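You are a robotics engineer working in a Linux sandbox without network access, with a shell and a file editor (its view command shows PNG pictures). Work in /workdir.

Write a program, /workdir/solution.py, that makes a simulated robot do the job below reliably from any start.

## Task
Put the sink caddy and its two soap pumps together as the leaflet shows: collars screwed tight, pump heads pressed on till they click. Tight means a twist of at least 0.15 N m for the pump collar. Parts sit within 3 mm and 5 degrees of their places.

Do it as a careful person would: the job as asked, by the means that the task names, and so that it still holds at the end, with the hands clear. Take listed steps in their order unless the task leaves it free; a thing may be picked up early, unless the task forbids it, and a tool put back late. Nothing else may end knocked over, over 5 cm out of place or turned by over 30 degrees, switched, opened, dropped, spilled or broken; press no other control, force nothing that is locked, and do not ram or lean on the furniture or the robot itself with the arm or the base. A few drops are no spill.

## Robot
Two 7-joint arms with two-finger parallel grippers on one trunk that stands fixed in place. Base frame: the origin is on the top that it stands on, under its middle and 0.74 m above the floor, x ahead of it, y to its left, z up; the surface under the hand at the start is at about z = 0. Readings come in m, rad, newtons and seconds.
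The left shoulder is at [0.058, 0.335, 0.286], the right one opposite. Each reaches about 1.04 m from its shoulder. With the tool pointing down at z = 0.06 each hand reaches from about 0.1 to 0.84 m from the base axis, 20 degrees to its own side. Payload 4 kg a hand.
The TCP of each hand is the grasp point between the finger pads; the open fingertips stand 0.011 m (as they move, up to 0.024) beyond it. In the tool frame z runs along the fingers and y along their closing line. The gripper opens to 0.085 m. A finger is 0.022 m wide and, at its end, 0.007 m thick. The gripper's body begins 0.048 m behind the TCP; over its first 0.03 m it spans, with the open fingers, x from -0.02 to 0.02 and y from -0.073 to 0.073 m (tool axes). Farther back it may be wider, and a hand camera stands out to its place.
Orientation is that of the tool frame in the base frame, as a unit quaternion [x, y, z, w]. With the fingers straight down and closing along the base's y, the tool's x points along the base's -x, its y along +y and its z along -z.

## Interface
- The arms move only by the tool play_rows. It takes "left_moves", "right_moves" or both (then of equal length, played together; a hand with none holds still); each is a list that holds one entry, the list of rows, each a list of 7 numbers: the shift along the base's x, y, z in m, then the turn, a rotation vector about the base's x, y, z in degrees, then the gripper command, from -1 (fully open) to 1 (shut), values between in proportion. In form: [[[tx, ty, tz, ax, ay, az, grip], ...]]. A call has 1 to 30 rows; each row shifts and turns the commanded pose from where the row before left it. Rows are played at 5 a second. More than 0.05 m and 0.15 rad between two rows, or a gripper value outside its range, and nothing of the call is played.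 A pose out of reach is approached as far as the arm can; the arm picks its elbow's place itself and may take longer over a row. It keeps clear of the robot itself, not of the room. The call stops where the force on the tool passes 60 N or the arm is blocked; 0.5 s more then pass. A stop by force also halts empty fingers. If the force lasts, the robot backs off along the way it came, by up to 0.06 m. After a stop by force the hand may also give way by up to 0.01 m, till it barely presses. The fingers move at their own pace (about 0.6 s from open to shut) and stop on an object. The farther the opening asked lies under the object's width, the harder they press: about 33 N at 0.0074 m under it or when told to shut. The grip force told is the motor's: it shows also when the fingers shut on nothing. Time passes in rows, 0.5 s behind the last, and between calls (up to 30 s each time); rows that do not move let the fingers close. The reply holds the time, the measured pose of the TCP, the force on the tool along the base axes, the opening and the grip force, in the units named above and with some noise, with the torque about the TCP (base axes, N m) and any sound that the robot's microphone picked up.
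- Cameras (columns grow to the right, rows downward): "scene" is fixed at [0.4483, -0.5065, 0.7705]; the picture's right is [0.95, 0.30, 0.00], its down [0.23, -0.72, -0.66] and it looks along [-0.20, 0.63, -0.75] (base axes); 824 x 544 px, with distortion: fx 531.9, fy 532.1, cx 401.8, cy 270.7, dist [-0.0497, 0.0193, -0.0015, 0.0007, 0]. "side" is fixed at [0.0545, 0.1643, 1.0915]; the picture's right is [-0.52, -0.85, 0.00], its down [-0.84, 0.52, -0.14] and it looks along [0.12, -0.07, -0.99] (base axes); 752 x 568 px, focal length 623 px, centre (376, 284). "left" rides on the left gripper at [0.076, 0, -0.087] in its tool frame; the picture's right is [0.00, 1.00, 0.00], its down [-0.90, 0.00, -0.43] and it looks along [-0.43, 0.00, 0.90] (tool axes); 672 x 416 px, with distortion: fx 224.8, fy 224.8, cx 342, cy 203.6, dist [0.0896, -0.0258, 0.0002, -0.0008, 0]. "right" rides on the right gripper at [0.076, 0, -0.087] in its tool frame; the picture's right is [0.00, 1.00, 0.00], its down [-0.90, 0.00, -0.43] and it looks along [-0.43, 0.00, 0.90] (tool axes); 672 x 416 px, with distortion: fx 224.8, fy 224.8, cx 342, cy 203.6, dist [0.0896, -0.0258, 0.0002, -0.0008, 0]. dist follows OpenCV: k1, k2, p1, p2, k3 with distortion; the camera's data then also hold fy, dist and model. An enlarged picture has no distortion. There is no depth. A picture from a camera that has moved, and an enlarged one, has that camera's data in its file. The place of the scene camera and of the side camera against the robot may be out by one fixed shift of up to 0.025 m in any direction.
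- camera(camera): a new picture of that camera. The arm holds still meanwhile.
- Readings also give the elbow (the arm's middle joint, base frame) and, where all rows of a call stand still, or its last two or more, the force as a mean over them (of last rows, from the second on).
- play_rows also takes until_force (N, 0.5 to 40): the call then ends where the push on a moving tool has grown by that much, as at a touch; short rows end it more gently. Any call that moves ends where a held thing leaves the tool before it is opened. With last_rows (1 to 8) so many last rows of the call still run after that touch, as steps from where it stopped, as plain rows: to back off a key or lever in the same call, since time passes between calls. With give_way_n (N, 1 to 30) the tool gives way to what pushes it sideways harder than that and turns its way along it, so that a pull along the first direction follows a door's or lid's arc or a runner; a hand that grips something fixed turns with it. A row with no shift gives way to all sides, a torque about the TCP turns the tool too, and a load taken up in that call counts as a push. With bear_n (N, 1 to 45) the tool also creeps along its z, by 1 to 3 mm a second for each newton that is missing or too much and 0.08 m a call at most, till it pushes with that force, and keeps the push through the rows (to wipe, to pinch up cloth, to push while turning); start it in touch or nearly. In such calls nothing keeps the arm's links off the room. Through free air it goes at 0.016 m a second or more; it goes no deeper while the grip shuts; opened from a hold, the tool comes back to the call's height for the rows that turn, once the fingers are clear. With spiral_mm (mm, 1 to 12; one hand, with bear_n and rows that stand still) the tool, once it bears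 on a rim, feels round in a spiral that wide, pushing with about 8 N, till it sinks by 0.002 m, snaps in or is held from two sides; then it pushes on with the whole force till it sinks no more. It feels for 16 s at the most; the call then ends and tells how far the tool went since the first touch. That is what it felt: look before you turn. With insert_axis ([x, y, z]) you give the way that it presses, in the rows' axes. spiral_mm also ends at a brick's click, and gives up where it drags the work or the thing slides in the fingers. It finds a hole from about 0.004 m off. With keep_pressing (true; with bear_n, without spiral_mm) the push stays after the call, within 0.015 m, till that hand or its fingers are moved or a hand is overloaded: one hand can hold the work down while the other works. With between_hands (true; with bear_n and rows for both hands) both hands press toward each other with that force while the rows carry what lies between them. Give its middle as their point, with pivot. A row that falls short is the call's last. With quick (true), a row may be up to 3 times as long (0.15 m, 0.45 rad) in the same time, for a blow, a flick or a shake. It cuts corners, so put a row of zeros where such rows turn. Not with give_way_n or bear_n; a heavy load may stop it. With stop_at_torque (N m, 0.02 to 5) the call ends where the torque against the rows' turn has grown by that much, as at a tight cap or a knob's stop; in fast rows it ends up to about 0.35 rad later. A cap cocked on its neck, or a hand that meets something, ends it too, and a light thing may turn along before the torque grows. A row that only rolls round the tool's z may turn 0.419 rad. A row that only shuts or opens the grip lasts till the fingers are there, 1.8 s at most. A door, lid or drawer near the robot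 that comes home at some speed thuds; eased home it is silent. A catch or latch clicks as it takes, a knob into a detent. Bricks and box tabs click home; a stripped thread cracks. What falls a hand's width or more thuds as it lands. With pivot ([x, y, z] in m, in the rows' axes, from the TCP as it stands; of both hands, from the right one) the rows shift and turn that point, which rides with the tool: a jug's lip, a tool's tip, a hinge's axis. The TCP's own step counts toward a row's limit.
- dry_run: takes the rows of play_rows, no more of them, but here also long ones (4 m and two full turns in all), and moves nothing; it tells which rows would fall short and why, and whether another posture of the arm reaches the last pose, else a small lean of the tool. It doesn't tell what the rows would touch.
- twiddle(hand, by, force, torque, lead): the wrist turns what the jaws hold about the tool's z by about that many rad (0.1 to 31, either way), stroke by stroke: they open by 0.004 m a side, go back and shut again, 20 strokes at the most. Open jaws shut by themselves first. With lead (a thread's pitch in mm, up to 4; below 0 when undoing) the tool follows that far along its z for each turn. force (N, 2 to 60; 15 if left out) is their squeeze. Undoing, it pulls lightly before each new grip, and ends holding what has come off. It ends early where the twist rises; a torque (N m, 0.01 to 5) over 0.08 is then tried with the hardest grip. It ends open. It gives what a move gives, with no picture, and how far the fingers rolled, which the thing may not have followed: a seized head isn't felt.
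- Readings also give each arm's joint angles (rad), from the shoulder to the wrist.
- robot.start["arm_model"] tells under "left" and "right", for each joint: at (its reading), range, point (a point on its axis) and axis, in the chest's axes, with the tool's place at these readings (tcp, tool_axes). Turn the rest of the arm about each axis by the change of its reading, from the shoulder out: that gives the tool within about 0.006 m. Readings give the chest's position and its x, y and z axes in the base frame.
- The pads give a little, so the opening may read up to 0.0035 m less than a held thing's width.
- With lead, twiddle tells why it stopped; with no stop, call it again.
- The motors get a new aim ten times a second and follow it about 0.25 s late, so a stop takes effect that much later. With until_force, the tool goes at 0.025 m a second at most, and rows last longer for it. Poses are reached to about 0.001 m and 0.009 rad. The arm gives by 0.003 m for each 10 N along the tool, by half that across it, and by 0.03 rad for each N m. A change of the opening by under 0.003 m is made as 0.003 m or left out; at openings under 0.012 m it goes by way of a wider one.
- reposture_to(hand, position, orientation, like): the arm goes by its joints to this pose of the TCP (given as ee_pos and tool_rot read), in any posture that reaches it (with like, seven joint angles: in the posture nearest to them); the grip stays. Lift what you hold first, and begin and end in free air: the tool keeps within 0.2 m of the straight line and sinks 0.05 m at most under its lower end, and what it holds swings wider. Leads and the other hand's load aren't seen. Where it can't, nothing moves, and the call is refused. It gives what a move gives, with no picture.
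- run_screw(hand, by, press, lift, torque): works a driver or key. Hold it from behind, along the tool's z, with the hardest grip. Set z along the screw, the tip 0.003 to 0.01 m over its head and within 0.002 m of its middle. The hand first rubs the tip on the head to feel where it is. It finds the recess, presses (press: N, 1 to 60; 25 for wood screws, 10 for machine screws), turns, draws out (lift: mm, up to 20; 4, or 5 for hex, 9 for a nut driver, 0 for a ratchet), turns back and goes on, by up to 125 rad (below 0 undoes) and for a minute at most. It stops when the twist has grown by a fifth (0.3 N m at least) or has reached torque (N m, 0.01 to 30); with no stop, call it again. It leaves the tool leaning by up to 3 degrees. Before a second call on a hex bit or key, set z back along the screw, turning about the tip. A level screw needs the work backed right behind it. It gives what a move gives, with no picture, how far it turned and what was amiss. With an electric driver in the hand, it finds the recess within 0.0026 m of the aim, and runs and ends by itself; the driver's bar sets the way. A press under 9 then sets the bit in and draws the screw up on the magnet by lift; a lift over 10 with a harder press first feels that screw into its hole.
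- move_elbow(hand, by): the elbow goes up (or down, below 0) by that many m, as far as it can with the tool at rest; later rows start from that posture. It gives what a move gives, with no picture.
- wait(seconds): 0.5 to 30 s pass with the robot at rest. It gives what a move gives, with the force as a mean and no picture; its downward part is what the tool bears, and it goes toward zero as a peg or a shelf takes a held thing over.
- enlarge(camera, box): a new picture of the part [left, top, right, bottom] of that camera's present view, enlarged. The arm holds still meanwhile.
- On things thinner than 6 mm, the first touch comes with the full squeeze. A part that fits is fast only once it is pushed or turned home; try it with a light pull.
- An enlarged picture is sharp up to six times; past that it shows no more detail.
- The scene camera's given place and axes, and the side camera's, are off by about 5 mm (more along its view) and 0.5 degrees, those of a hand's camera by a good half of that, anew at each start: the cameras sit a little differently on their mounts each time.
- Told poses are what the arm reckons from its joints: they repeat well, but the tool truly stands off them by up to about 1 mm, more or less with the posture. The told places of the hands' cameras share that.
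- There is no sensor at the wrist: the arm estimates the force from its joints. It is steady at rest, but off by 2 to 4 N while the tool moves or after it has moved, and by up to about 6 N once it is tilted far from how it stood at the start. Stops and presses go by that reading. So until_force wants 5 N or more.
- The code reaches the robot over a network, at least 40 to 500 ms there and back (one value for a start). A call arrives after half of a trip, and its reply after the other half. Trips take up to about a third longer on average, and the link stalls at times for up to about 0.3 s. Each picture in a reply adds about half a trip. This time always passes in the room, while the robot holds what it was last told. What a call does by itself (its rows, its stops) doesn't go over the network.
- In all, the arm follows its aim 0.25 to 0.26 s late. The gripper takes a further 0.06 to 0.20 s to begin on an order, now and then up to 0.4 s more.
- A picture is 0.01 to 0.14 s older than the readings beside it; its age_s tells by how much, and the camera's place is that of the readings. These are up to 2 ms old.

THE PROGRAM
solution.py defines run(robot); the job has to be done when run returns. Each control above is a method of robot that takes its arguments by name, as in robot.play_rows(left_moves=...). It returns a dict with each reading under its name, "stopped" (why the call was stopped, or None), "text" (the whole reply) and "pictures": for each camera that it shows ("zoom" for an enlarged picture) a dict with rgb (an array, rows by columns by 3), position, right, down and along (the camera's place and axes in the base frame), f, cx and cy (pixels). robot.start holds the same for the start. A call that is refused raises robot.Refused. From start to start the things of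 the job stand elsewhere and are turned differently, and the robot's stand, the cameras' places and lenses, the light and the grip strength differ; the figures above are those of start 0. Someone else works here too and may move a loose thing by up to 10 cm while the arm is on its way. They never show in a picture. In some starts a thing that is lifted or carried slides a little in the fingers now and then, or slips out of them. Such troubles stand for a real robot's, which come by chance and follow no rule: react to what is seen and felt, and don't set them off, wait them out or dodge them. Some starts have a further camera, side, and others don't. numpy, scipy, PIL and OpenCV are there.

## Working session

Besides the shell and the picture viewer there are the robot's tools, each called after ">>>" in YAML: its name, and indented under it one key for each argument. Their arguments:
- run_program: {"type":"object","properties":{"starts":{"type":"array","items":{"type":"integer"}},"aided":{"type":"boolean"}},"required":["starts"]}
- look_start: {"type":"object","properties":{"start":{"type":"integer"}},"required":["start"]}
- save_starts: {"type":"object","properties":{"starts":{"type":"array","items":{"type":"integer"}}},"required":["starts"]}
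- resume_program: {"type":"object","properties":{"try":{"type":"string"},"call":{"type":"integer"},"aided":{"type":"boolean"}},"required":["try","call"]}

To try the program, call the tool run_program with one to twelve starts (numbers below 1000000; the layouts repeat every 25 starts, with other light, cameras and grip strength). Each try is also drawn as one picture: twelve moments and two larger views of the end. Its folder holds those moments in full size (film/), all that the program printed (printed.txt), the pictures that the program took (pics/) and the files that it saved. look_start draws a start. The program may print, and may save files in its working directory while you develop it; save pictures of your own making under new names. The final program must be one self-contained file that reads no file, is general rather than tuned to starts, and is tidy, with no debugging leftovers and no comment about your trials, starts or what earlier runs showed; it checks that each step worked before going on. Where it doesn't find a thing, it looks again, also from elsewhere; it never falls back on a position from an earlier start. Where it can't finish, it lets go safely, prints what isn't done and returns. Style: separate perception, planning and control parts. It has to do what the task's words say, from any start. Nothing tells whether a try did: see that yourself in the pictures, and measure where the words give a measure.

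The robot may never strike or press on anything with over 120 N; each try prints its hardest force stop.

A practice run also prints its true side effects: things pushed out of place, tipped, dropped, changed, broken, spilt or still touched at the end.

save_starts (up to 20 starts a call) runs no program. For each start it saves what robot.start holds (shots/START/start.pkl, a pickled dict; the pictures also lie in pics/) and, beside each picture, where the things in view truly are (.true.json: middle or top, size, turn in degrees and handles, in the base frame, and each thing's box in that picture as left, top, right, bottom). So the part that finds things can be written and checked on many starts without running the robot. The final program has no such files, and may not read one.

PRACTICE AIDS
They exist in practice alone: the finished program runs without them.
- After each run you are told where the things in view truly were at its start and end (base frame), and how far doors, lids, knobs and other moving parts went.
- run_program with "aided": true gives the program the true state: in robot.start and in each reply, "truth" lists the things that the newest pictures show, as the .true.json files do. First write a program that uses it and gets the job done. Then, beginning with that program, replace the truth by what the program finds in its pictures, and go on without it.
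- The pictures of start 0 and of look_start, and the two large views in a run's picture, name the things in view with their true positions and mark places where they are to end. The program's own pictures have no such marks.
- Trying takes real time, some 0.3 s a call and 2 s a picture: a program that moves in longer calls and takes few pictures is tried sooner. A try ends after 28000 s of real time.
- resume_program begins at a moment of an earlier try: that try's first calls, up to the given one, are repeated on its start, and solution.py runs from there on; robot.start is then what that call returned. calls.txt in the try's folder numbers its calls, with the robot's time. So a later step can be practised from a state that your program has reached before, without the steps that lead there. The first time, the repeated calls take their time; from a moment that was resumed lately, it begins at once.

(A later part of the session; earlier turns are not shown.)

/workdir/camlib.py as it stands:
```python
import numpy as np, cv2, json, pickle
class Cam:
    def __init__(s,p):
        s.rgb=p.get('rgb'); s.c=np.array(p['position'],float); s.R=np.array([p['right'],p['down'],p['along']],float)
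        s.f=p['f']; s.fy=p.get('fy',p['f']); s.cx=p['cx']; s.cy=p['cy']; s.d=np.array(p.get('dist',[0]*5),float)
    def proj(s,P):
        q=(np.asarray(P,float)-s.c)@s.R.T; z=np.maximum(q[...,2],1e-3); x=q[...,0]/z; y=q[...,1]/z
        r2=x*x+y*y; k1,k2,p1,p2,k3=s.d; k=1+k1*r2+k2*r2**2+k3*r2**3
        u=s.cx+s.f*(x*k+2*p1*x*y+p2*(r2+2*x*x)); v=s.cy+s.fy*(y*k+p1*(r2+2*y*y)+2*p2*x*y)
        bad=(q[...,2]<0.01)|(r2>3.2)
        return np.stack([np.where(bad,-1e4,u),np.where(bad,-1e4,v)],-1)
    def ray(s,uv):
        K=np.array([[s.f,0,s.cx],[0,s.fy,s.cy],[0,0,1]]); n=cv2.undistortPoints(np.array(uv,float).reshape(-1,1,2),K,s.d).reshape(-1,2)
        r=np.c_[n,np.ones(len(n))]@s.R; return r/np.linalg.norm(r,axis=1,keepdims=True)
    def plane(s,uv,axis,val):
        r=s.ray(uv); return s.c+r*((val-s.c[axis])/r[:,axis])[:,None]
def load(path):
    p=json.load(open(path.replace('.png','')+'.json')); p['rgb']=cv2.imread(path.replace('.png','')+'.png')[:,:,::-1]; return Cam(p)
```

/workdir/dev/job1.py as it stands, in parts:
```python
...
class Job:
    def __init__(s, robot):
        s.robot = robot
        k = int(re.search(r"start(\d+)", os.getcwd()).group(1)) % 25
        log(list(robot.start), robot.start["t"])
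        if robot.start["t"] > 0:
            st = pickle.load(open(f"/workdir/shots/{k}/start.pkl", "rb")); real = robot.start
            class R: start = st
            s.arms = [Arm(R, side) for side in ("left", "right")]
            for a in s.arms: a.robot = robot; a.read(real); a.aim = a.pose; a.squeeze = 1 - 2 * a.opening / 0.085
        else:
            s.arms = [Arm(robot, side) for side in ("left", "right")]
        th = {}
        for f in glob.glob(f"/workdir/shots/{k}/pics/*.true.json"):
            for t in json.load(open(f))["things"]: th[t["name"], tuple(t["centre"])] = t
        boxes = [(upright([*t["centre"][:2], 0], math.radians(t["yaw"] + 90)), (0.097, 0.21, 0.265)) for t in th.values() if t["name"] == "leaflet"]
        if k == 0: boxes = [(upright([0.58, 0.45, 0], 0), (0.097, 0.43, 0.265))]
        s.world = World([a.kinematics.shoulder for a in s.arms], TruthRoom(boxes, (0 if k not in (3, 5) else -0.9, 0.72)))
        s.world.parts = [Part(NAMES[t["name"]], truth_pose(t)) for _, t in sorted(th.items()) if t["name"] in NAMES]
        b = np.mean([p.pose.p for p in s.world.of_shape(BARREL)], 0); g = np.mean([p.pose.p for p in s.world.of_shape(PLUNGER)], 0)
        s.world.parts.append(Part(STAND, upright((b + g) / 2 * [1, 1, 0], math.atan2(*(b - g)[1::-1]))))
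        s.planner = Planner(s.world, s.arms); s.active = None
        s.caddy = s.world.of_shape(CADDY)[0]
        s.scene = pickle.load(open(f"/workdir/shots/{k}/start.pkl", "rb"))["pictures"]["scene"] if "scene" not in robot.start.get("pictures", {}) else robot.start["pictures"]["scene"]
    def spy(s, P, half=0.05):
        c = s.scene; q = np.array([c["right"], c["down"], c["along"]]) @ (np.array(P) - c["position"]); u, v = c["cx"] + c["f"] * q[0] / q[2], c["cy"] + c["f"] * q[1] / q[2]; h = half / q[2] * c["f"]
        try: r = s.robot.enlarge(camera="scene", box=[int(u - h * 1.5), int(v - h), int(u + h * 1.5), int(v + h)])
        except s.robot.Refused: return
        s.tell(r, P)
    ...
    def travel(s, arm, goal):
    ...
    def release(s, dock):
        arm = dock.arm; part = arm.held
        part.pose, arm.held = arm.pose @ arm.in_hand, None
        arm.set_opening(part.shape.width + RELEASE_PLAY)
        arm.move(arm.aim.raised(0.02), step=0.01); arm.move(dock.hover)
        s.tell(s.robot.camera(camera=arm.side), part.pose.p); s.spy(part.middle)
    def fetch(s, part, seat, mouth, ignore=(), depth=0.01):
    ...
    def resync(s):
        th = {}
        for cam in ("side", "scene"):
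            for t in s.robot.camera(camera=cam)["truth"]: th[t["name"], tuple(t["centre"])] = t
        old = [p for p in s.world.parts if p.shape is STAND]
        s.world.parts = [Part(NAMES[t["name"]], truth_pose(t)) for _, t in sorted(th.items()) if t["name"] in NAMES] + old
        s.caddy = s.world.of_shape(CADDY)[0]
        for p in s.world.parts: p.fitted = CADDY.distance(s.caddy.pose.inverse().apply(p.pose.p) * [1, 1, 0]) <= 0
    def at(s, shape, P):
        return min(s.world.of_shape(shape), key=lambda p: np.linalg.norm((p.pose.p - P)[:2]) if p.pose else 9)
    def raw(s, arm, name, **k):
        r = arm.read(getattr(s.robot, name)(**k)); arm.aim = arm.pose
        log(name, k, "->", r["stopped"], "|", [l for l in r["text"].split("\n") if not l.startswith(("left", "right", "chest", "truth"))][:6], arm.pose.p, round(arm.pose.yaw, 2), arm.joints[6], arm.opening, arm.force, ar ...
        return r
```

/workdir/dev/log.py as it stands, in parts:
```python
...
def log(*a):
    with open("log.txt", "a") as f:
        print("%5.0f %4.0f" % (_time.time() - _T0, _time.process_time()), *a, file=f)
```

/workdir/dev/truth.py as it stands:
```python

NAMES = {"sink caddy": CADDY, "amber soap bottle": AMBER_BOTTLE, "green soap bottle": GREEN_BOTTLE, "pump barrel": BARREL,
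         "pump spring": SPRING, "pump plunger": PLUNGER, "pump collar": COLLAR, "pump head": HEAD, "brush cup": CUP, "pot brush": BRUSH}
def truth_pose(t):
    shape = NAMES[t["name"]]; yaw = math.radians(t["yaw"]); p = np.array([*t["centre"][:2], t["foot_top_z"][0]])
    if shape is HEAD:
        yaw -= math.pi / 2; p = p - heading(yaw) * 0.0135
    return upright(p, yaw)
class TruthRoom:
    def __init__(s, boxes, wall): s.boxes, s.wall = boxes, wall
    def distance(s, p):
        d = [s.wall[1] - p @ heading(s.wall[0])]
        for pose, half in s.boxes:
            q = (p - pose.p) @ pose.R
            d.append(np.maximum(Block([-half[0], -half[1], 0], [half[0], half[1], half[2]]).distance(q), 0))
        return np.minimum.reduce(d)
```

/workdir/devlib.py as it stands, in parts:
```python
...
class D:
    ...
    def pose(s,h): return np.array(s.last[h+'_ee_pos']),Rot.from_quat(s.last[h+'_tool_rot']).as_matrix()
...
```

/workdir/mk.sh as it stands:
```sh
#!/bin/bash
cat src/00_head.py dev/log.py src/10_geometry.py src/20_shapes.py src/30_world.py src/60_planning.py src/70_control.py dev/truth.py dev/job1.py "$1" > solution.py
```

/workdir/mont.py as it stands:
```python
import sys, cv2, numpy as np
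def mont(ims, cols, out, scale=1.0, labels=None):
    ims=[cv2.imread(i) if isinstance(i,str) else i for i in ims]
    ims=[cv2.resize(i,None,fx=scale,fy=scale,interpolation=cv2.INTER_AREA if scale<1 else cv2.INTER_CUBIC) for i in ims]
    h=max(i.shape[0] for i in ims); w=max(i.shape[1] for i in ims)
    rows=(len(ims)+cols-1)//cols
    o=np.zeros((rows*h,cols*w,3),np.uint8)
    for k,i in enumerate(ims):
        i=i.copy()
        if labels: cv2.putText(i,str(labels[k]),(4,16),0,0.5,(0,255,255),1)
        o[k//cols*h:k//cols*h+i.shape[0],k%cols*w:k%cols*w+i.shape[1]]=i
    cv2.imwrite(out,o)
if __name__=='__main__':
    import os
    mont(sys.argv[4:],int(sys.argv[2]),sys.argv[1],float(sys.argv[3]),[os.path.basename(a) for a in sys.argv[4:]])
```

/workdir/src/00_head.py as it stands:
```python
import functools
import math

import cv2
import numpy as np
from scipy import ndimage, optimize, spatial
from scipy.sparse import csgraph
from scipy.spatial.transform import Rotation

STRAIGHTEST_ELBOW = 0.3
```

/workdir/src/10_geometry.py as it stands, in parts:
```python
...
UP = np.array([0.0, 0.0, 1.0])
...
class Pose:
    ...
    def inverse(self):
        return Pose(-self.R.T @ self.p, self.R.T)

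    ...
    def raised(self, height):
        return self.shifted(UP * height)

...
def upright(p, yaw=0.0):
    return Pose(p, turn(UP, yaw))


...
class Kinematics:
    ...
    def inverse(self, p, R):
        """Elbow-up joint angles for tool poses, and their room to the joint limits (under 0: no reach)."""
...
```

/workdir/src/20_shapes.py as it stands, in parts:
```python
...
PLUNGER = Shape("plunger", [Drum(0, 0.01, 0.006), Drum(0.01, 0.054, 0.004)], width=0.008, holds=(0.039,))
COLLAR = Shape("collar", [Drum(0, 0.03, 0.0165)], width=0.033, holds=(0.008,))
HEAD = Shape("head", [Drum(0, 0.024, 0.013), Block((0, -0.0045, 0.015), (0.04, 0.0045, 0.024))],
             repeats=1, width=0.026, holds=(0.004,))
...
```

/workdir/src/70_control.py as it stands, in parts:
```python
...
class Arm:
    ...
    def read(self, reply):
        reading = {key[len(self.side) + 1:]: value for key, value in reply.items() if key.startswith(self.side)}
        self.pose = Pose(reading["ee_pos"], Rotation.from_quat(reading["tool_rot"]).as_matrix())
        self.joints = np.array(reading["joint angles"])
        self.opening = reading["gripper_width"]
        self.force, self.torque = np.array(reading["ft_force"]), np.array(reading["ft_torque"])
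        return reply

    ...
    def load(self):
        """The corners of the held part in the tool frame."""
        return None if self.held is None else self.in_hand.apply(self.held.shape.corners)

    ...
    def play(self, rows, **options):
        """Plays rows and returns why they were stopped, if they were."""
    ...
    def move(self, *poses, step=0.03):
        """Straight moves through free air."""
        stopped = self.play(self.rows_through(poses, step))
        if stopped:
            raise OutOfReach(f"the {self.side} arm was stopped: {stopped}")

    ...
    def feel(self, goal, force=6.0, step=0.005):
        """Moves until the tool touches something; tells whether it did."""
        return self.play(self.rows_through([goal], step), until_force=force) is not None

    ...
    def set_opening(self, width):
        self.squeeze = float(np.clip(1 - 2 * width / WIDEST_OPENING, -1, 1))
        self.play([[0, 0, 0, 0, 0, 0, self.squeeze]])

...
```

View /workdir/tmp/a.png

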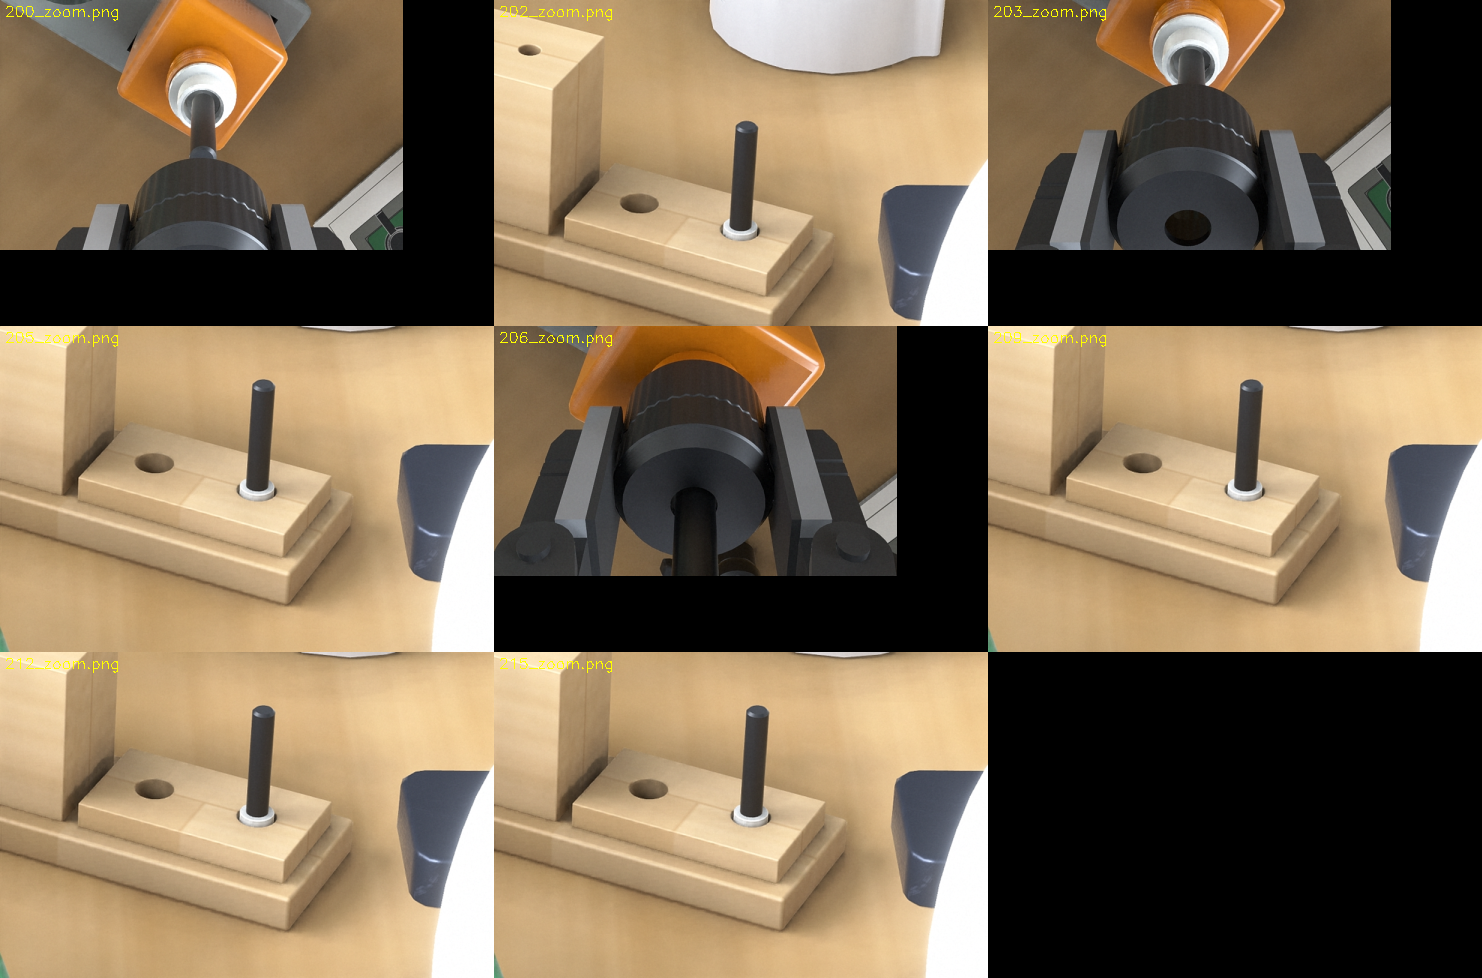

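```bash
cd /workdir && python3 - <<'E'
s=open('dev/job1.py').read()
a=s.index('        s.scene = pickle'); b=s.index('    def spy')
s=s[:a]+'        s.scene = robot.camera(camera="scene")["pictures"]["scene"]\n'+s[b:]
s=s.replace('''[l for l in r["text"].split("\\n") if not l.startswith(("left", "right", "chest", "truth"))][:6]''','''[l for l in r["text"].split("\\n") if not l.startswith(("left", "right", "chest", "truth"))][:8]''')
open('dev/job1.py','w').write(s)
E
cat > dev/m2.py <<'E'
def run(robot):
    j = Job(robot); j.resync()
    P = j.at(PLUNGER, j.seat(-1, 0).p).pose.p; log("plunger", P)
    part = j.at(COLLAR, np.array([0.296, 0.287, 0]))
    seat = upright([*P[:2], 0.111])
    dock = j.fetch(part, seat, 0.162); arm = dock.arm
    arm.in_hand = dock.grasp.tool.inverse()
    j.travel(arm, dock.hover)
    goal = dock.way[0]
    arm.move(goal.raised(0.056), step=0.02)
    hit = arm.feel(goal.raised(-0.006)); log("feel", hit, arm.pose.p - goal.p, arm.force); j.spy(P + UP * 0.02)
    part.pose, arm.held = arm.pose @ arm.in_hand, None
    def spin(angle, rise, **k):
        n = math.ceil(abs(angle) / 0.4)
        st = arm.play([[0, 0, rise / n, 0, 0, math.degrees(angle / n), arm.squeeze]] * n, **k)
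        log("spin", angle, st, arm.pose.p, arm.joints[6], arm.force, arm.torque)
    for i in range(5):
        arm.set_opening(0.041); spin(arm.joints[6] + 1.9, 0); arm.set_opening(0.0295); spin(-3.6, -0.003 * 3.6 / 6.283, stop_at_torque=0.15); j.spy(P + UP * 0.02)
    arm.set_opening(0.041); spin(arm.joints[6] + 1.0, 0)
    for i in range(6):
        r = j.raw(arm, "twiddle", hand=arm.side, by=2, force=15, torque=0.22, lead=3); j.spy(P + UP * 0.02)
        if r.get("fingers rolled", 2) < 1.9 or r["stopped"]: break
    arm.squeeze = 1 - 2 * arm.opening / 0.085
    arm.move(arm.aim.raised(0.08)); j.resync()
    P = j.at(PLUNGER, j.seat(-1, 0).p).pose.p; log("plunger", P)
    part = j.at(HEAD, np.array([0.368, 0.349, 0]))
    seat = upright([*P[:2], 0.15], j.caddy.pose.yaw + math.pi / 2)
    dock = j.fetch(part, seat, 0.162); arm = dock.arm
    arm.in_hand = dock.grasp.tool.inverse()
    j.travel(arm, dock.hover); goal = dock.way[0]
    robot.enlarge(camera=arm.side, box=[262, 150, 422, 250]); robot.enlarge(camera=arm.side, box=[242, 200, 442, 324])
    arm.move(goal.raised(0.017), step=0.02); j.spy(P + UP * 0.05)
    for f in (6, 10, 15, 25, 35):
        r = j.raw(arm, "play_rows", **{arm.side + "_moves": [[[0, 0, -0.003, 0, 0, 0, 1]] * 12]}, until_force=f); j.spy(P + UP * 0.05)
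        if "click" in r["text"]: break
    r = j.raw(arm, "play_rows", **{arm.side + "_moves": [[[0, 0, 0.003, 0, 0, 0, 1]] * 8]}, until_force=6); j.spy(P + UP * 0.05)
    j.release(dock)
E
./mk.sh dev/m2.py
```

```text
(no output)
```

>>> resume_program:
  try: "010_start75"
  call: 150
  aided: true

```text
start 75: the program crashed; ended at 329 s after 23 calls; force stops 0; side effects: none; picture: runs/013_start75/film.png
truly, at the start (base frame, m): sink caddy middle [0.3, 0.078, 0.018], turned -168.0 degrees; amber soap bottle middle [0.216, 0.221, 0.052], turned -105.0 degrees; pump barrel middle [0.224, -0.188, 0.072], turned 153.0 degrees; pump spring middle [0.14, 0.229, 0.013], turned -145.0 degrees; pump plunger middle [0.143, -0.147, 0.041], turned 153.0 degrees; green soap bottle middle [0.311, -0.231, 0.052], turned -24.0 degrees; pump barrel middle [0.184, -0.168, 0.072], turned 153.0 degrees; pump spring middle [0.415, -0.238, 0.013], turned 7.0 degrees; pump plunger middle [0.108, -0.129, 0.041], turned 153.0 degrees; brush cup middle [0.207, 0.382, 0.024], turned 62.0 degrees; pot brush middle [0.374, 0.276, 0.041], turned 76.0 degrees; pump collar middle [0.296, 0.287, 0.015], turned 55.0 degrees; pump head middle [0.368, 0.349, 0.012], turned -153.0 degrees; pump collar middle [0.098, 0.074, 0.015], turned -171.0 degrees; pump head middle [0.492, -0.011, 0.012], turned -60.0 degrees; thumb nut middle [0.385, 0.608, 0.008], turned 180.0 degrees
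truly, at the end (base frame, m): sink caddy middle [0.3, 0.078, 0.018], turned -168.0 degrees; amber soap bottle middle [0.375, 0.093, 0.06], turned 12.0 degrees; pump barrel middle [0.375, 0.093, 0.072], turned 58.0 degrees; pump plunger middle [0.376, 0.093, 0.135], turned 27.0 degrees; green soap bottle middle [0.227, 0.062, 0.06], turned 12.0 degrees; pump barrel middle [0.227, 0.063, 0.072], turned 12.0 degrees; pump plunger middle [0.108, -0.129, 0.041], turned 153.0 degrees; brush cup middle [0.207, 0.382, 0.024], turned 62.0 degrees; pot brush middle [0.374, 0.276, 0.041], turned 76.0 degrees; pump collar middle [0.375, 0.093, 0.123], turned 17.0 degrees; pump head middle [0.368, 0.349, 0.012], turned -153.0 degrees; pump collar middle [0.098, 0.074, 0.015], turned -171.0 degrees; pump head middle [0.492, -0.011, 0.012], turned -60.0 degrees; leaflet middle [0.601, 0.266, 0.133], turned -86.0 degrees; drip stand middle [0.165, -0.158, 0.038], turned -117.0 degrees; grease filter middle [0.265, 0.515, 0.009], turned 180.0 degrees
Traceback (most recent call last):
  File "solution.py", line 850, in run
    arm.set_opening(0.041); spin(arm.joints[6] + 1.9, 0); arm.set_opening(0.0295); spin(-3.6, -0.003 * 3.6 / 6.283, stop_at_torque=0.15); j.spy(P + UP * 0.02)
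                            ~~~~^^^^^^^^^^^^^^^^^^^^^^^^
  File "solution.py", line 847, in spin
    st = arm.play([[0, 0, rise / n, 0, 0, math.degrees(angle / n), arm.squeeze]] * n, **k)
  File "solution.py", line 634, in play
    raise OutOfReach(f"the {self.side} arm fell short of its aim")
<run_path>.OutOfReach: the right arm fell short of its aim
```

```bash
cd /workdir; cut -c1-300 runs/013_start75/log.txt | sed 's/np.float64//g' | tail -n 5; tail -4 runs/013_start75/calls.txt; python3 -c "
import pickle,numpy as np
d=pickle.load(open('shots/0/start.pkl','rb')); print(np.round(d['arm_model']['right']['axis'],2))"
```

```text
   35    1 grip collar 0.0328 [-0.6  0.2  1.7]
   41    1 elbow right [ 0.934  1.161 -1.11   0.707  0.962  1.609  1.497] [ 1.112  0.998 -0.297  0.724  0.248  1.44   1.745] [ 1.2   0.98  0.    0.73 -0.    1.43  1.85]
   45    1 travel right 2 [0.376  0.093  0.2228] dq 0.17
   52    1 feel True [-0.0003  0.0013 -0.0002] [-0.7 -0.9  1.1]
   53    1   truth [(' bottle', [0.375, 0.093, 0.06], [0.008, 0.112], 12.0, 0), (' barrel', [0.376, 0.093, 0.072], [0.018, 0.125], 58.0, 0), ('plunger', [0.376, 0.093, 0.135], [0.108, 0.162], 27.0, 0), (' collar', [0.376, 0.094, 0.125], [0.11, 0.14], 15.0, 0)]
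170 321.4 s play_rows
171 321.5 s enlarge
172 323.6 s play_rows
173 328.4 s play_rows
[[ 0.    0.    1.  ]
 [-0.76  0.66  0.  ]
 [-0.24 -0.28 -0.93]
 [-0.72  0.69 -0.02]
 [-0.68 -0.71  0.16]
 [-0.72  0.69  0.  ]
 [-0.   -0.    1.  ]]
```

```bash
cd /workdir && sed -i 's/spin(arm.joints\[6\] + 1.9, 0)/spin(1.9 - arm.joints[6], 0)/; s/spin(arm.joints\[6\] + 1.0, 0)/spin(1.0 - arm.joints[6], 0)/' dev/m2.py && ./mk.sh dev/m2.py
```

```text
(no output)
```

>>> resume_program:
  try: "010_start75"
  call: 150
  aided: true

```text
start 75: the program ran to its end; ended at 456 s after 92 calls; force stops 0; side effects: none; picture: runs/014_start75/film.png
truly, at the start (base frame, m): sink caddy middle [0.3, 0.078, 0.018], turned -168.0 degrees; amber soap bottle middle [0.216, 0.221, 0.052], turned -105.0 degrees; pump barrel middle [0.224, -0.188, 0.072], turned 153.0 degrees; pump spring middle [0.14, 0.229, 0.013], turned -145.0 degrees; pump plunger middle [0.143, -0.147, 0.041], turned 153.0 degrees; green soap bottle middle [0.311, -0.231, 0.052], turned -24.0 degrees; pump barrel middle [0.184, -0.168, 0.072], turned 153.0 degrees; pump spring middle [0.415, -0.238, 0.013], turned 7.0 degrees; pump plunger middle [0.108, -0.129, 0.041], turned 153.0 degrees; brush cup middle [0.207, 0.382, 0.024], turned 62.0 degrees; pot brush middle [0.374, 0.276, 0.041], turned 76.0 degrees; pump collar middle [0.296, 0.287, 0.015], turned 55.0 degrees; pump head middle [0.368, 0.349, 0.012], turned -153.0 degrees; pump collar middle [0.098, 0.074, 0.015], turned -171.0 degrees; pump head middle [0.492, -0.011, 0.012], turned -60.0 degrees; thumb nut middle [0.385, 0.608, 0.008], turned 180.0 degrees
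truly, at the end (base frame, m): sink caddy middle [0.3, 0.078, 0.018], turned -168.0 degrees; amber soap bottle middle [0.376, 0.094, 0.06], turned 12.0 degrees; pump barrel middle [0.375, 0.094, 0.071], turned 57.0 degrees; pump plunger middle [0.375, 0.093, 0.135], turned 21.0 degrees; green soap bottle middle [0.227, 0.062, 0.06], turned 12.0 degrees; pump barrel middle [0.227, 0.063, 0.072], turned 12.0 degrees; pump plunger middle [0.108, -0.129, 0.041], turned 153.0 degrees; brush cup middle [0.207, 0.382, 0.024], turned 62.0 degrees; pot brush middle [0.374, 0.276, 0.041], turned 76.0 degrees; pump collar middle [0.376, 0.094, 0.114], turned 2.0 degrees; pump head middle [0.377, 0.08, 0.161], turned 10.0 degrees; pump collar middle [0.098, 0.074, 0.015], turned -171.0 degrees; pump head middle [0.492, -0.011, 0.012], turned -60.0 degrees; leaflet middle [0.601, 0.266, 0.133], turned -86.0 degrees; drip stand middle [0.165, -0.158, 0.038], turned -117.0 degrees
```

```bash
cd /workdir; sed 's/np.float64//g' runs/014_start75/log.txt | tail -n +10 | grep -v "elbow\|travel" | sed "s/(' bottle', \[[^]]*\], \[[^]]*\], \([-0-9.]*\), 0), (' barrel'[^)]*)/B\1/; s/{'.*_moves.*1\]\]\], /{/" | cut -c1-420;  python3 mont.py tmp/a.png 3 0.6 $(ls runs/014_start75/pics/*zoom.png | tail -n 12)
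```

```text
   46    1 feel True [-0.0003  0.0006 -0.0022] [-0.7 -1.1  1.6]
   47    1   truth [B12.0, ('plunger', [0.377, 0.093, 0.135], [0.108, 0.162], 27.0, 0), (' collar', [0.376, 0.093, 0.123], [0.108, 0.138], 15.0, 0)]
   50    1 spin 0.5839999999999999 None [0.3767 0.0931 0.1397] 1.614 [-0.4  0.8 -1.1] [-0.16 -0.29 -0.03]
   59    1 spin -3.6 None [0.3762 0.0931 0.138 ] -0.951 [-2.5 -1.3  2.6] [-0.03 -0.27 -0.1 ]
   61    1   truth [(' bottle', [0.375, 0.093, 0.061], [0.008, 0.113], 10.0, 1), (' barrel', [0.376, 0.092, 0.072], [0.018, 0.126], 55.0, 1), ('plunger', [0.377, 0.092, 0.136], [0.108, 0.163], 24.0, 1), (' collar', [0.376, 0.093, 0.122], [0.106, 0.137], 169.0, 1)]
   64    1 spin 2.851 None [0.3761 0.093  0.1374] 0.6 [ 0.6 -1.  -0.9] [0.25 0.   0.09]
   74    1 spin -3.6 None [0.376  0.092  0.1366] -1.539 [-2.3  2.  -0.1] [-0.21 -0.1   0.01]
   75    1   truth [(' bottle', [0.375, 0.092, 0.061], [0.008, 0.114], 10.0, 1), (' barrel', [0.376, 0.092, 0.072], [0.018, 0.126], 55.0, 1), ('plunger', [0.377, 0.09, 0.136], [0.109, 0.163], 24.0, 1), (' collar', [0.376, 0.091, 0.12], [0.105, 0.136], -36.0, 1)]
   79    1 spin 3.4429999999999996 None [0.3764 0.0926 0.1351] 0.468 [-0.9 -0.1  1.1] [ 0.03 -0.23 -0.2 ]
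   83    1 spin -3.6 stopped in row 2 (right hand): the torque grew by the amount asked; the commanded pose is now the measured one [0.3745 0.0925 0.1351] 0.239 [-0.4 -0.5  2.6] [-0.14 -0.33 -0.04]
   84    1   truth [B13.0, ('plunger', [0.374, 0.094, 0.135], [0.108, 0.162], 30.0, 0), (' collar', [0.374, 0.094, 0.119], [0.104, 0.134], -57.0, 0)]
   87    1 spin 1.6589999999999998 None [0.3762 0.0923 0.1356] 1.606 [-2.5  0.2  0.2] [-0.07 -0.32 -0.01]
   96    1 spin -3.6 None [0.3757 0.092  0.1337] -0.534 [-3.2  1.3 -0.9] [ 0.18 -0.42  0.04]
   98    1   truth [(' bottle', [0.375, 0.092, 0.061], [0.008, 0.113], 11.0, 1), (' barrel', [0.376, 0.092, 0.072], [0.018, 0.126], 56.0, 1), ('plunger', [0.377, 0.092, 0.136], [0.108, 0.163], 28.0, 1), (' collar', [0.376, 0.092, 0.118], [0.103, 0.134], 97.0, 1)]
  102    1 spin 2.4379999999999997 None [0.3757 0.0924 0.1336] 0.881 [ 0.  -0.8  1.4] [ 0.11 -0.29 -0.01]
  112    1 spin -3.6 None [0.3747 0.0925 0.132 ] -1.656 [ 0.  -0.9 -0.2] [ 0.11 -0.08 -0.12]
  114    1   truth [(' bottle', [0.375, 0.093, 0.06], [0.008, 0.113], 10.0, 1), (' barrel', [0.375, 0.093, 0.072], [0.018, 0.126], 55.0, 1), ('plunger', [0.374, 0.092, 0.135], [0.108, 0.162], 18.0, 1), (' collar', [0.375, 0.092, 0.116], [0.101, 0.132], -109.0, 1)]
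  118    1 spin 2.653 None [0.3758 0.0922 0.1323] -0.173 [-1.8 -0.6 -0.7] [-0.04 -0.31 -0.03]
  136    2 twiddle {'hand': 'right', 'by': 2, 'force': 15, 'torque': 0.22, 'lead': 3} -> None | ['t: 375.9', 'fingers rolled: 2.007', 'strokes: 2'] [0.3751 0.0931 0.1311] -1.18 -1.728 0.0504 [-0.9  0.1 -0.9] [-0.05 -0.31 -0.08]
  138    2   truth [B10.0, ('plunger', [0.375, 0.093, 0.135], [0.108, 0.162], 17.0, 0), (' collar', [0.375, 0.093, 0.115], [0.1, 0.13], 137.0, 0)]
  170    2 twiddle {'hand': 'right', 'by': 2, 'force': 15, 'torque': 0.22, 'lead': 3} -> None | ['t: 391.9', 'fingers rolled: 2.007', 'strokes: 3'] [0.3753 0.0935 0.1303] 0.0 -2.402 0.05 [-1.9 -1.9  0.3] [ 0.24 -0.37 -0.05]
  171    2   truth [B9.0, ('plunger', [0.375, 0.093, 0.135], [0.108, 0.162], 16.0, 0), (' collar', [0.375, 0.093, 0.114], [0.099, 0.129], 22.0, 0)]
  190    2 twiddle {'hand': 'right', 'by': 2, 'force': 15, 'torque': 0.22, 'lead': 3} -> the twist at the wrist rose to the torque asked for | ['t: 404.7', 'fingers rolled: 0.192', 'strokes: 2', 'stopped: the twist at the wrist rose to the torque asked for'] [0.3758 0.0932 0.1302] -0.64 -2.723 0.05 [-1.  -0.8  0.7] [ 0.01 -0.04 -0.09]
  191    2   truth [B12.0, ('plunger', [0.374, 0.093, 0.135], [0.108, 0.162], 18.0, 0), (' collar', [0.375, 0.093, 0.114], [0.099, 0.129], 2.0, 0)]
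  195    2 plunger [0.374 0.093 0.108]
  196    2 plan head 40 145 [('left', (0.0), (5.76), (0.85)), ('left', (0.0), (5.76), (0.65))]
  211    2 grip head 0.0256 [3.1 0.7 3.9]
  230    2   truth [B12.0, ('plunger', [0.374, 0.093, 0.135], [0.108, 0.162], 18.0, 0), (' collar', [0.375, 0.093, 0.114], [0.099, 0.129], 2.0, 0), ('mp head', [0.378, 0.081, 0.177], [0.164, 0.19], 9.0, 3)]
  234    2 play_rows {'until_force': 6} -> stopped in row 5 (left hand): the force on the tool changed by as much as was asked; the commanded pose now lies on the row's line, as far along as the tool got | ['t: 440.4', "stopped in row 5 (left hand): the force on the tool changed by as much as was asked; the commanded pose now lies on the row's line, as far along as the tool got"] [0.3741 0.0927 0.1858] -1.57 0.527 0.
  235    2   truth [B12.0, ('plunger', [0.375, 0.094, 0.136], [0.109, 0.163], 20.0, 1), (' collar', [0.375, 0.093, 0.114], [0.099, 0.129], 2.0, 0), ('mp head', [0.377, 0.08, 0.168], [0.155, 0.181], 9.0, 3)]
  239    2 play_rows {'until_force': 10} -> stopped in row 5 (left hand): the force on the tool changed by as much as was asked; the commanded pose now lies on the row's line, as far along as the tool got | ['t: 442.1', "stopped in row 5 (left hand): the force on the tool changed by as much as was asked; the commanded pose now lies on the row's line, as far along as the tool got"] [0.375  0.092  0.1821] -1.57 0.525 0
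  240    2   truth [B12.0, ('plunger', [0.376, 0.094, 0.135], [0.108, 0.162], 20.0, 1), (' collar', [0.376, 0.093, 0.114], [0.099, 0.129], 2.0, 0), ('mp head', [0.378, 0.08, 0.165], [0.152, 0.178], 9.0, 3)]
  244    2 play_rows {'until_force': 15} -> stopped in row 4 (left hand): the force on the tool changed by as much as was asked; the commanded pose now lies on the row's line, as far along as the tool got | ['t: 443.8', 'heard: snap', "stopped in row 4 (left hand): the force on the tool changed by as much as was asked; the commanded pose now lies on the row's line, as far along as the tool got"] [0.3741 0.0926 0.1806
  246    2   truth [B12.0, ('plunger', [0.375, 0.094, 0.138], [0.11, 0.165], 20.0, 1), (' collar', [0.375, 0.094, 0.114], [0.099, 0.129], 2.0, 0), ('mp head', [0.377, 0.08, 0.163], [0.15, 0.176], 9.0, 3)]
  251    2 play_rows {'until_force': 25} -> stopped in row 7 (left hand): the force on the tool changed by as much as was asked; the commanded pose now lies on the row's line, as far along as the tool got | ['t: 446.0', "stopped in row 7 (left hand): the force on the tool changed by as much as was asked; the commanded pose now lies on the row's line, as far along as the tool got"] [0.3746 0.0916 0.1773] 1.57 0.522 0.
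  253    2   truth [B12.0, ('plunger', [0.375, 0.093, 0.134], [0.107, 0.162], 20.0, 2), (' collar', [0.375, 0.093, 0.114], [0.099, 0.129], 2.0, 0), ('mp head', [0.378, 0.079, 0.16], [0.147, 0.173], 9.0, 2)]
  261    2 play_rows {'until_force': 35} -> None | ['t: 449.3'] [0.3756 0.0911 0.1512] 3.14 0.49 0.0264 [ 3.6 -0.8 28.5] [0.37 1.02 0.05]
  262    2   truth [B12.0, ('plunger', [0.376, 0.093, 0.134], [0.107, 0.161], 20.0, 3), (' collar', [0.375, 0.093, 0.114], [0.099, 0.129], 2.0, 0), ('mp head', [0.379, 0.079, 0.159], [0.146, 0.173], 8.0, 3)]
  269    2 play_rows {'until_force': 6} -> stopped in row 8 (left hand): the force on the tool changed by as much as was asked; the commanded pose now lies on the row's line, as far along as the tool got | ['t: 451.7', "stopped in row 8 (left hand): the force on the tool changed by as much as was asked; the commanded pose now lies on the row's line, as far along as the tool got"] [0.374  0.0934 0.1578] 3.14 0.504 0.0
  271    2   truth [(' bottle', [0.375, 0.094, 0.06], [0.008, 0.113], 12.0, 1), (' barrel', [0.375, 0.095, 0.072], [0.018, 0.125], 57.0, 1), ('plunger', [0.375, 0.095, 0.14], [0.113, 0.167], 19.0, 2), (' collar', [0.375, 0.095, 0.114], [0.099, 0.129], 2.0, 1), ('mp head', [0.377, 0.081, 0.166], [0.153, 0.179], 8.0, 3)]
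  276    2   truth [B12.0, ('plunger', [0.375, 0.093, 0.135], [0.108, 0.162], 21.0, 0), (' collar', [0.376, 0.094, 0.114], [0.099, 0.129], 2.0, 0), ('mp head', [0.377, 0.08, 0.161], [0.148, 0.174], 10.0, 2)]
  277    2   truth [B12.0, ('plunger', [0.375, 0.093, 0.135], [0.108, 0.162], 21.0, 0), (' collar', [0.376, 0.094, 0.114], [0.099, 0.129], 2.0, 0), ('mp head', [0.377, 0.08, 0.161], [0.148, 0.174], 10.0, 2)]
```

View /workdir/tmp/a.png

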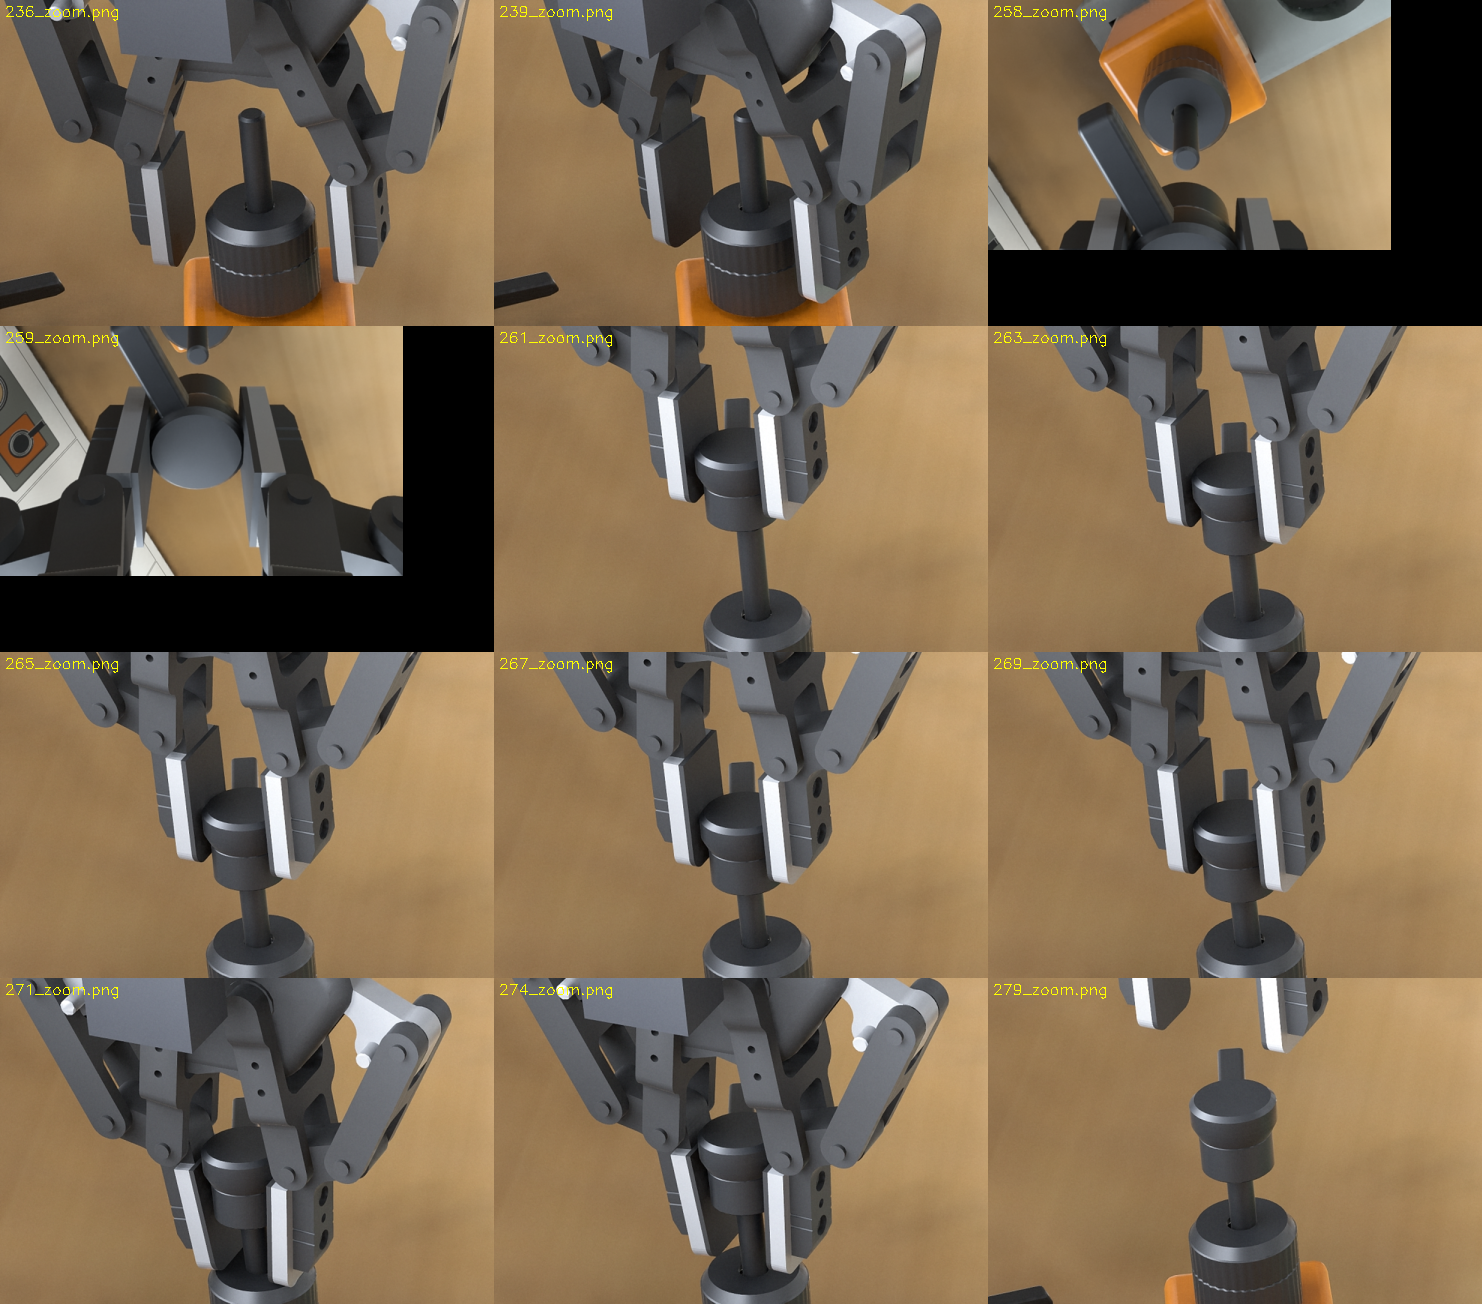

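```bash
cd /workdir
python3 mont.py tmp/a.png 3 0.62 shots/3/pics/000_scene.png shots/3/pics/000_side.png shots/3/pics/000_right.png shots/5/pics/000_scene.png shots/5/pics/000_side.png shots/5/pics/000_right.png shots/11/pics/000_scene.png shots/11/pics/000_side.png shots/2/pics/000_side.png
```

```text
(no output)
```

View /workdir/tmp/a.png

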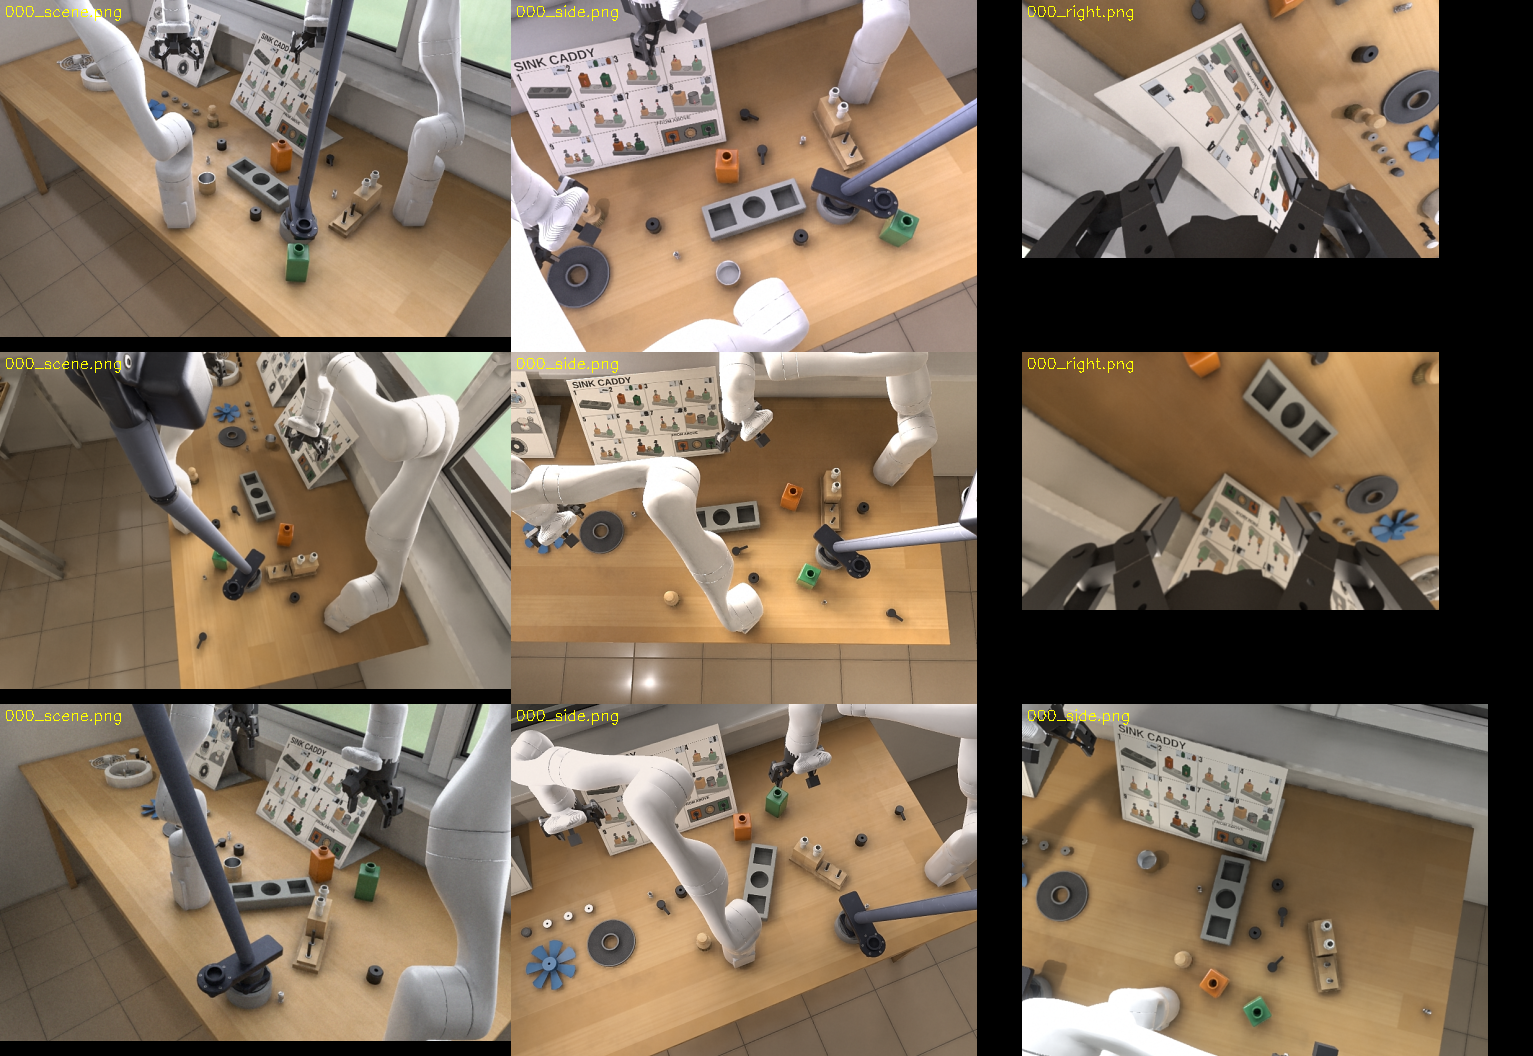

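```bash
cd /workdir && cat > dev/chroma.py <<'E'
import sys; sys.path.insert(0,'/workdir')
import cv2,numpy as np
from mont import mont
from camlib import load
ims=[]
for i,c in [(0,'scene'),(2,'scene'),(5,'scene'),(7,'scene'),(8,'scene'),(9,'scene'),(1,'right'),(5,'left'),(4,'right'),(6,'left'),(10,'left'),(11,'right')]:
    cam=load(f'shots/{i}/pics/000_{c}.png'); f=cv2.GaussianBlur(cam.rgb.astype(np.float32),(0,0),1.0)+4
    l=np.log(f); a=l[...,0]-l[...,2]; b=l[...,1]-(l[...,0]+l[...,2])/2; L=l.mean(2)
    sel=(a>0.4)&(L>np.log(40)); h,e=np.histogram(a[sel],np.arange(0.4,1.5,0.02)); h=np.convolve(h,np.ones(5),'same'); a0=e[h.argmax()]+0.01
    t=sel&(abs(a-a0)<0.06); b0=np.median(b[t]); 
    print(i,c,'a0 %.2f b0 %.3f L %.0f'%(a0,b0,np.exp(np.median(L[t]))),'white a %.2f'%np.median(a[(L>np.log(100))&(a<a0-0.35)]))
    v=cv2.applyColorMap(np.clip((a-a0)*250+160,0,255).astype(np.uint8),cv2.COLORMAP_JET)
    ims+= [cv2.resize(cam.rgb[:,:,::-1],(400,260)),cv2.resize(v,(400,260))]
mont(ims,4,'tmp/a.png')
E
python3 dev/chroma.py
```

```text
0 scene a0 0.53 b0 0.081 L 141 white a 0.01
2 scene a0 0.61 b0 0.071 L 95 white a 0.04
5 scene a0 0.45 b0 0.044 L 91 white a 0.03
7 scene a0 0.69 b0 0.075 L 118 white a 0.13
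8 scene a0 0.71 b0 0.096 L 77 white a 0.12
9 scene a0 0.61 b0 0.105 L 96 white a 0.02
1 right a0 0.57 b0 0.076 L 157 white a 0.08
5 left a0 0.61 b0 0.092 L 119 white a 0.12
4 right a0 0.61 b0 0.081 L 112 white a 0.08
6 left a0 0.73 b0 0.087 L 79 white a 0.16
10 left a0 0.59 b0 0.084 L 151 white a 0.09
11 right a0 0.59 b0 0.053 L 163 white a 0.17
```

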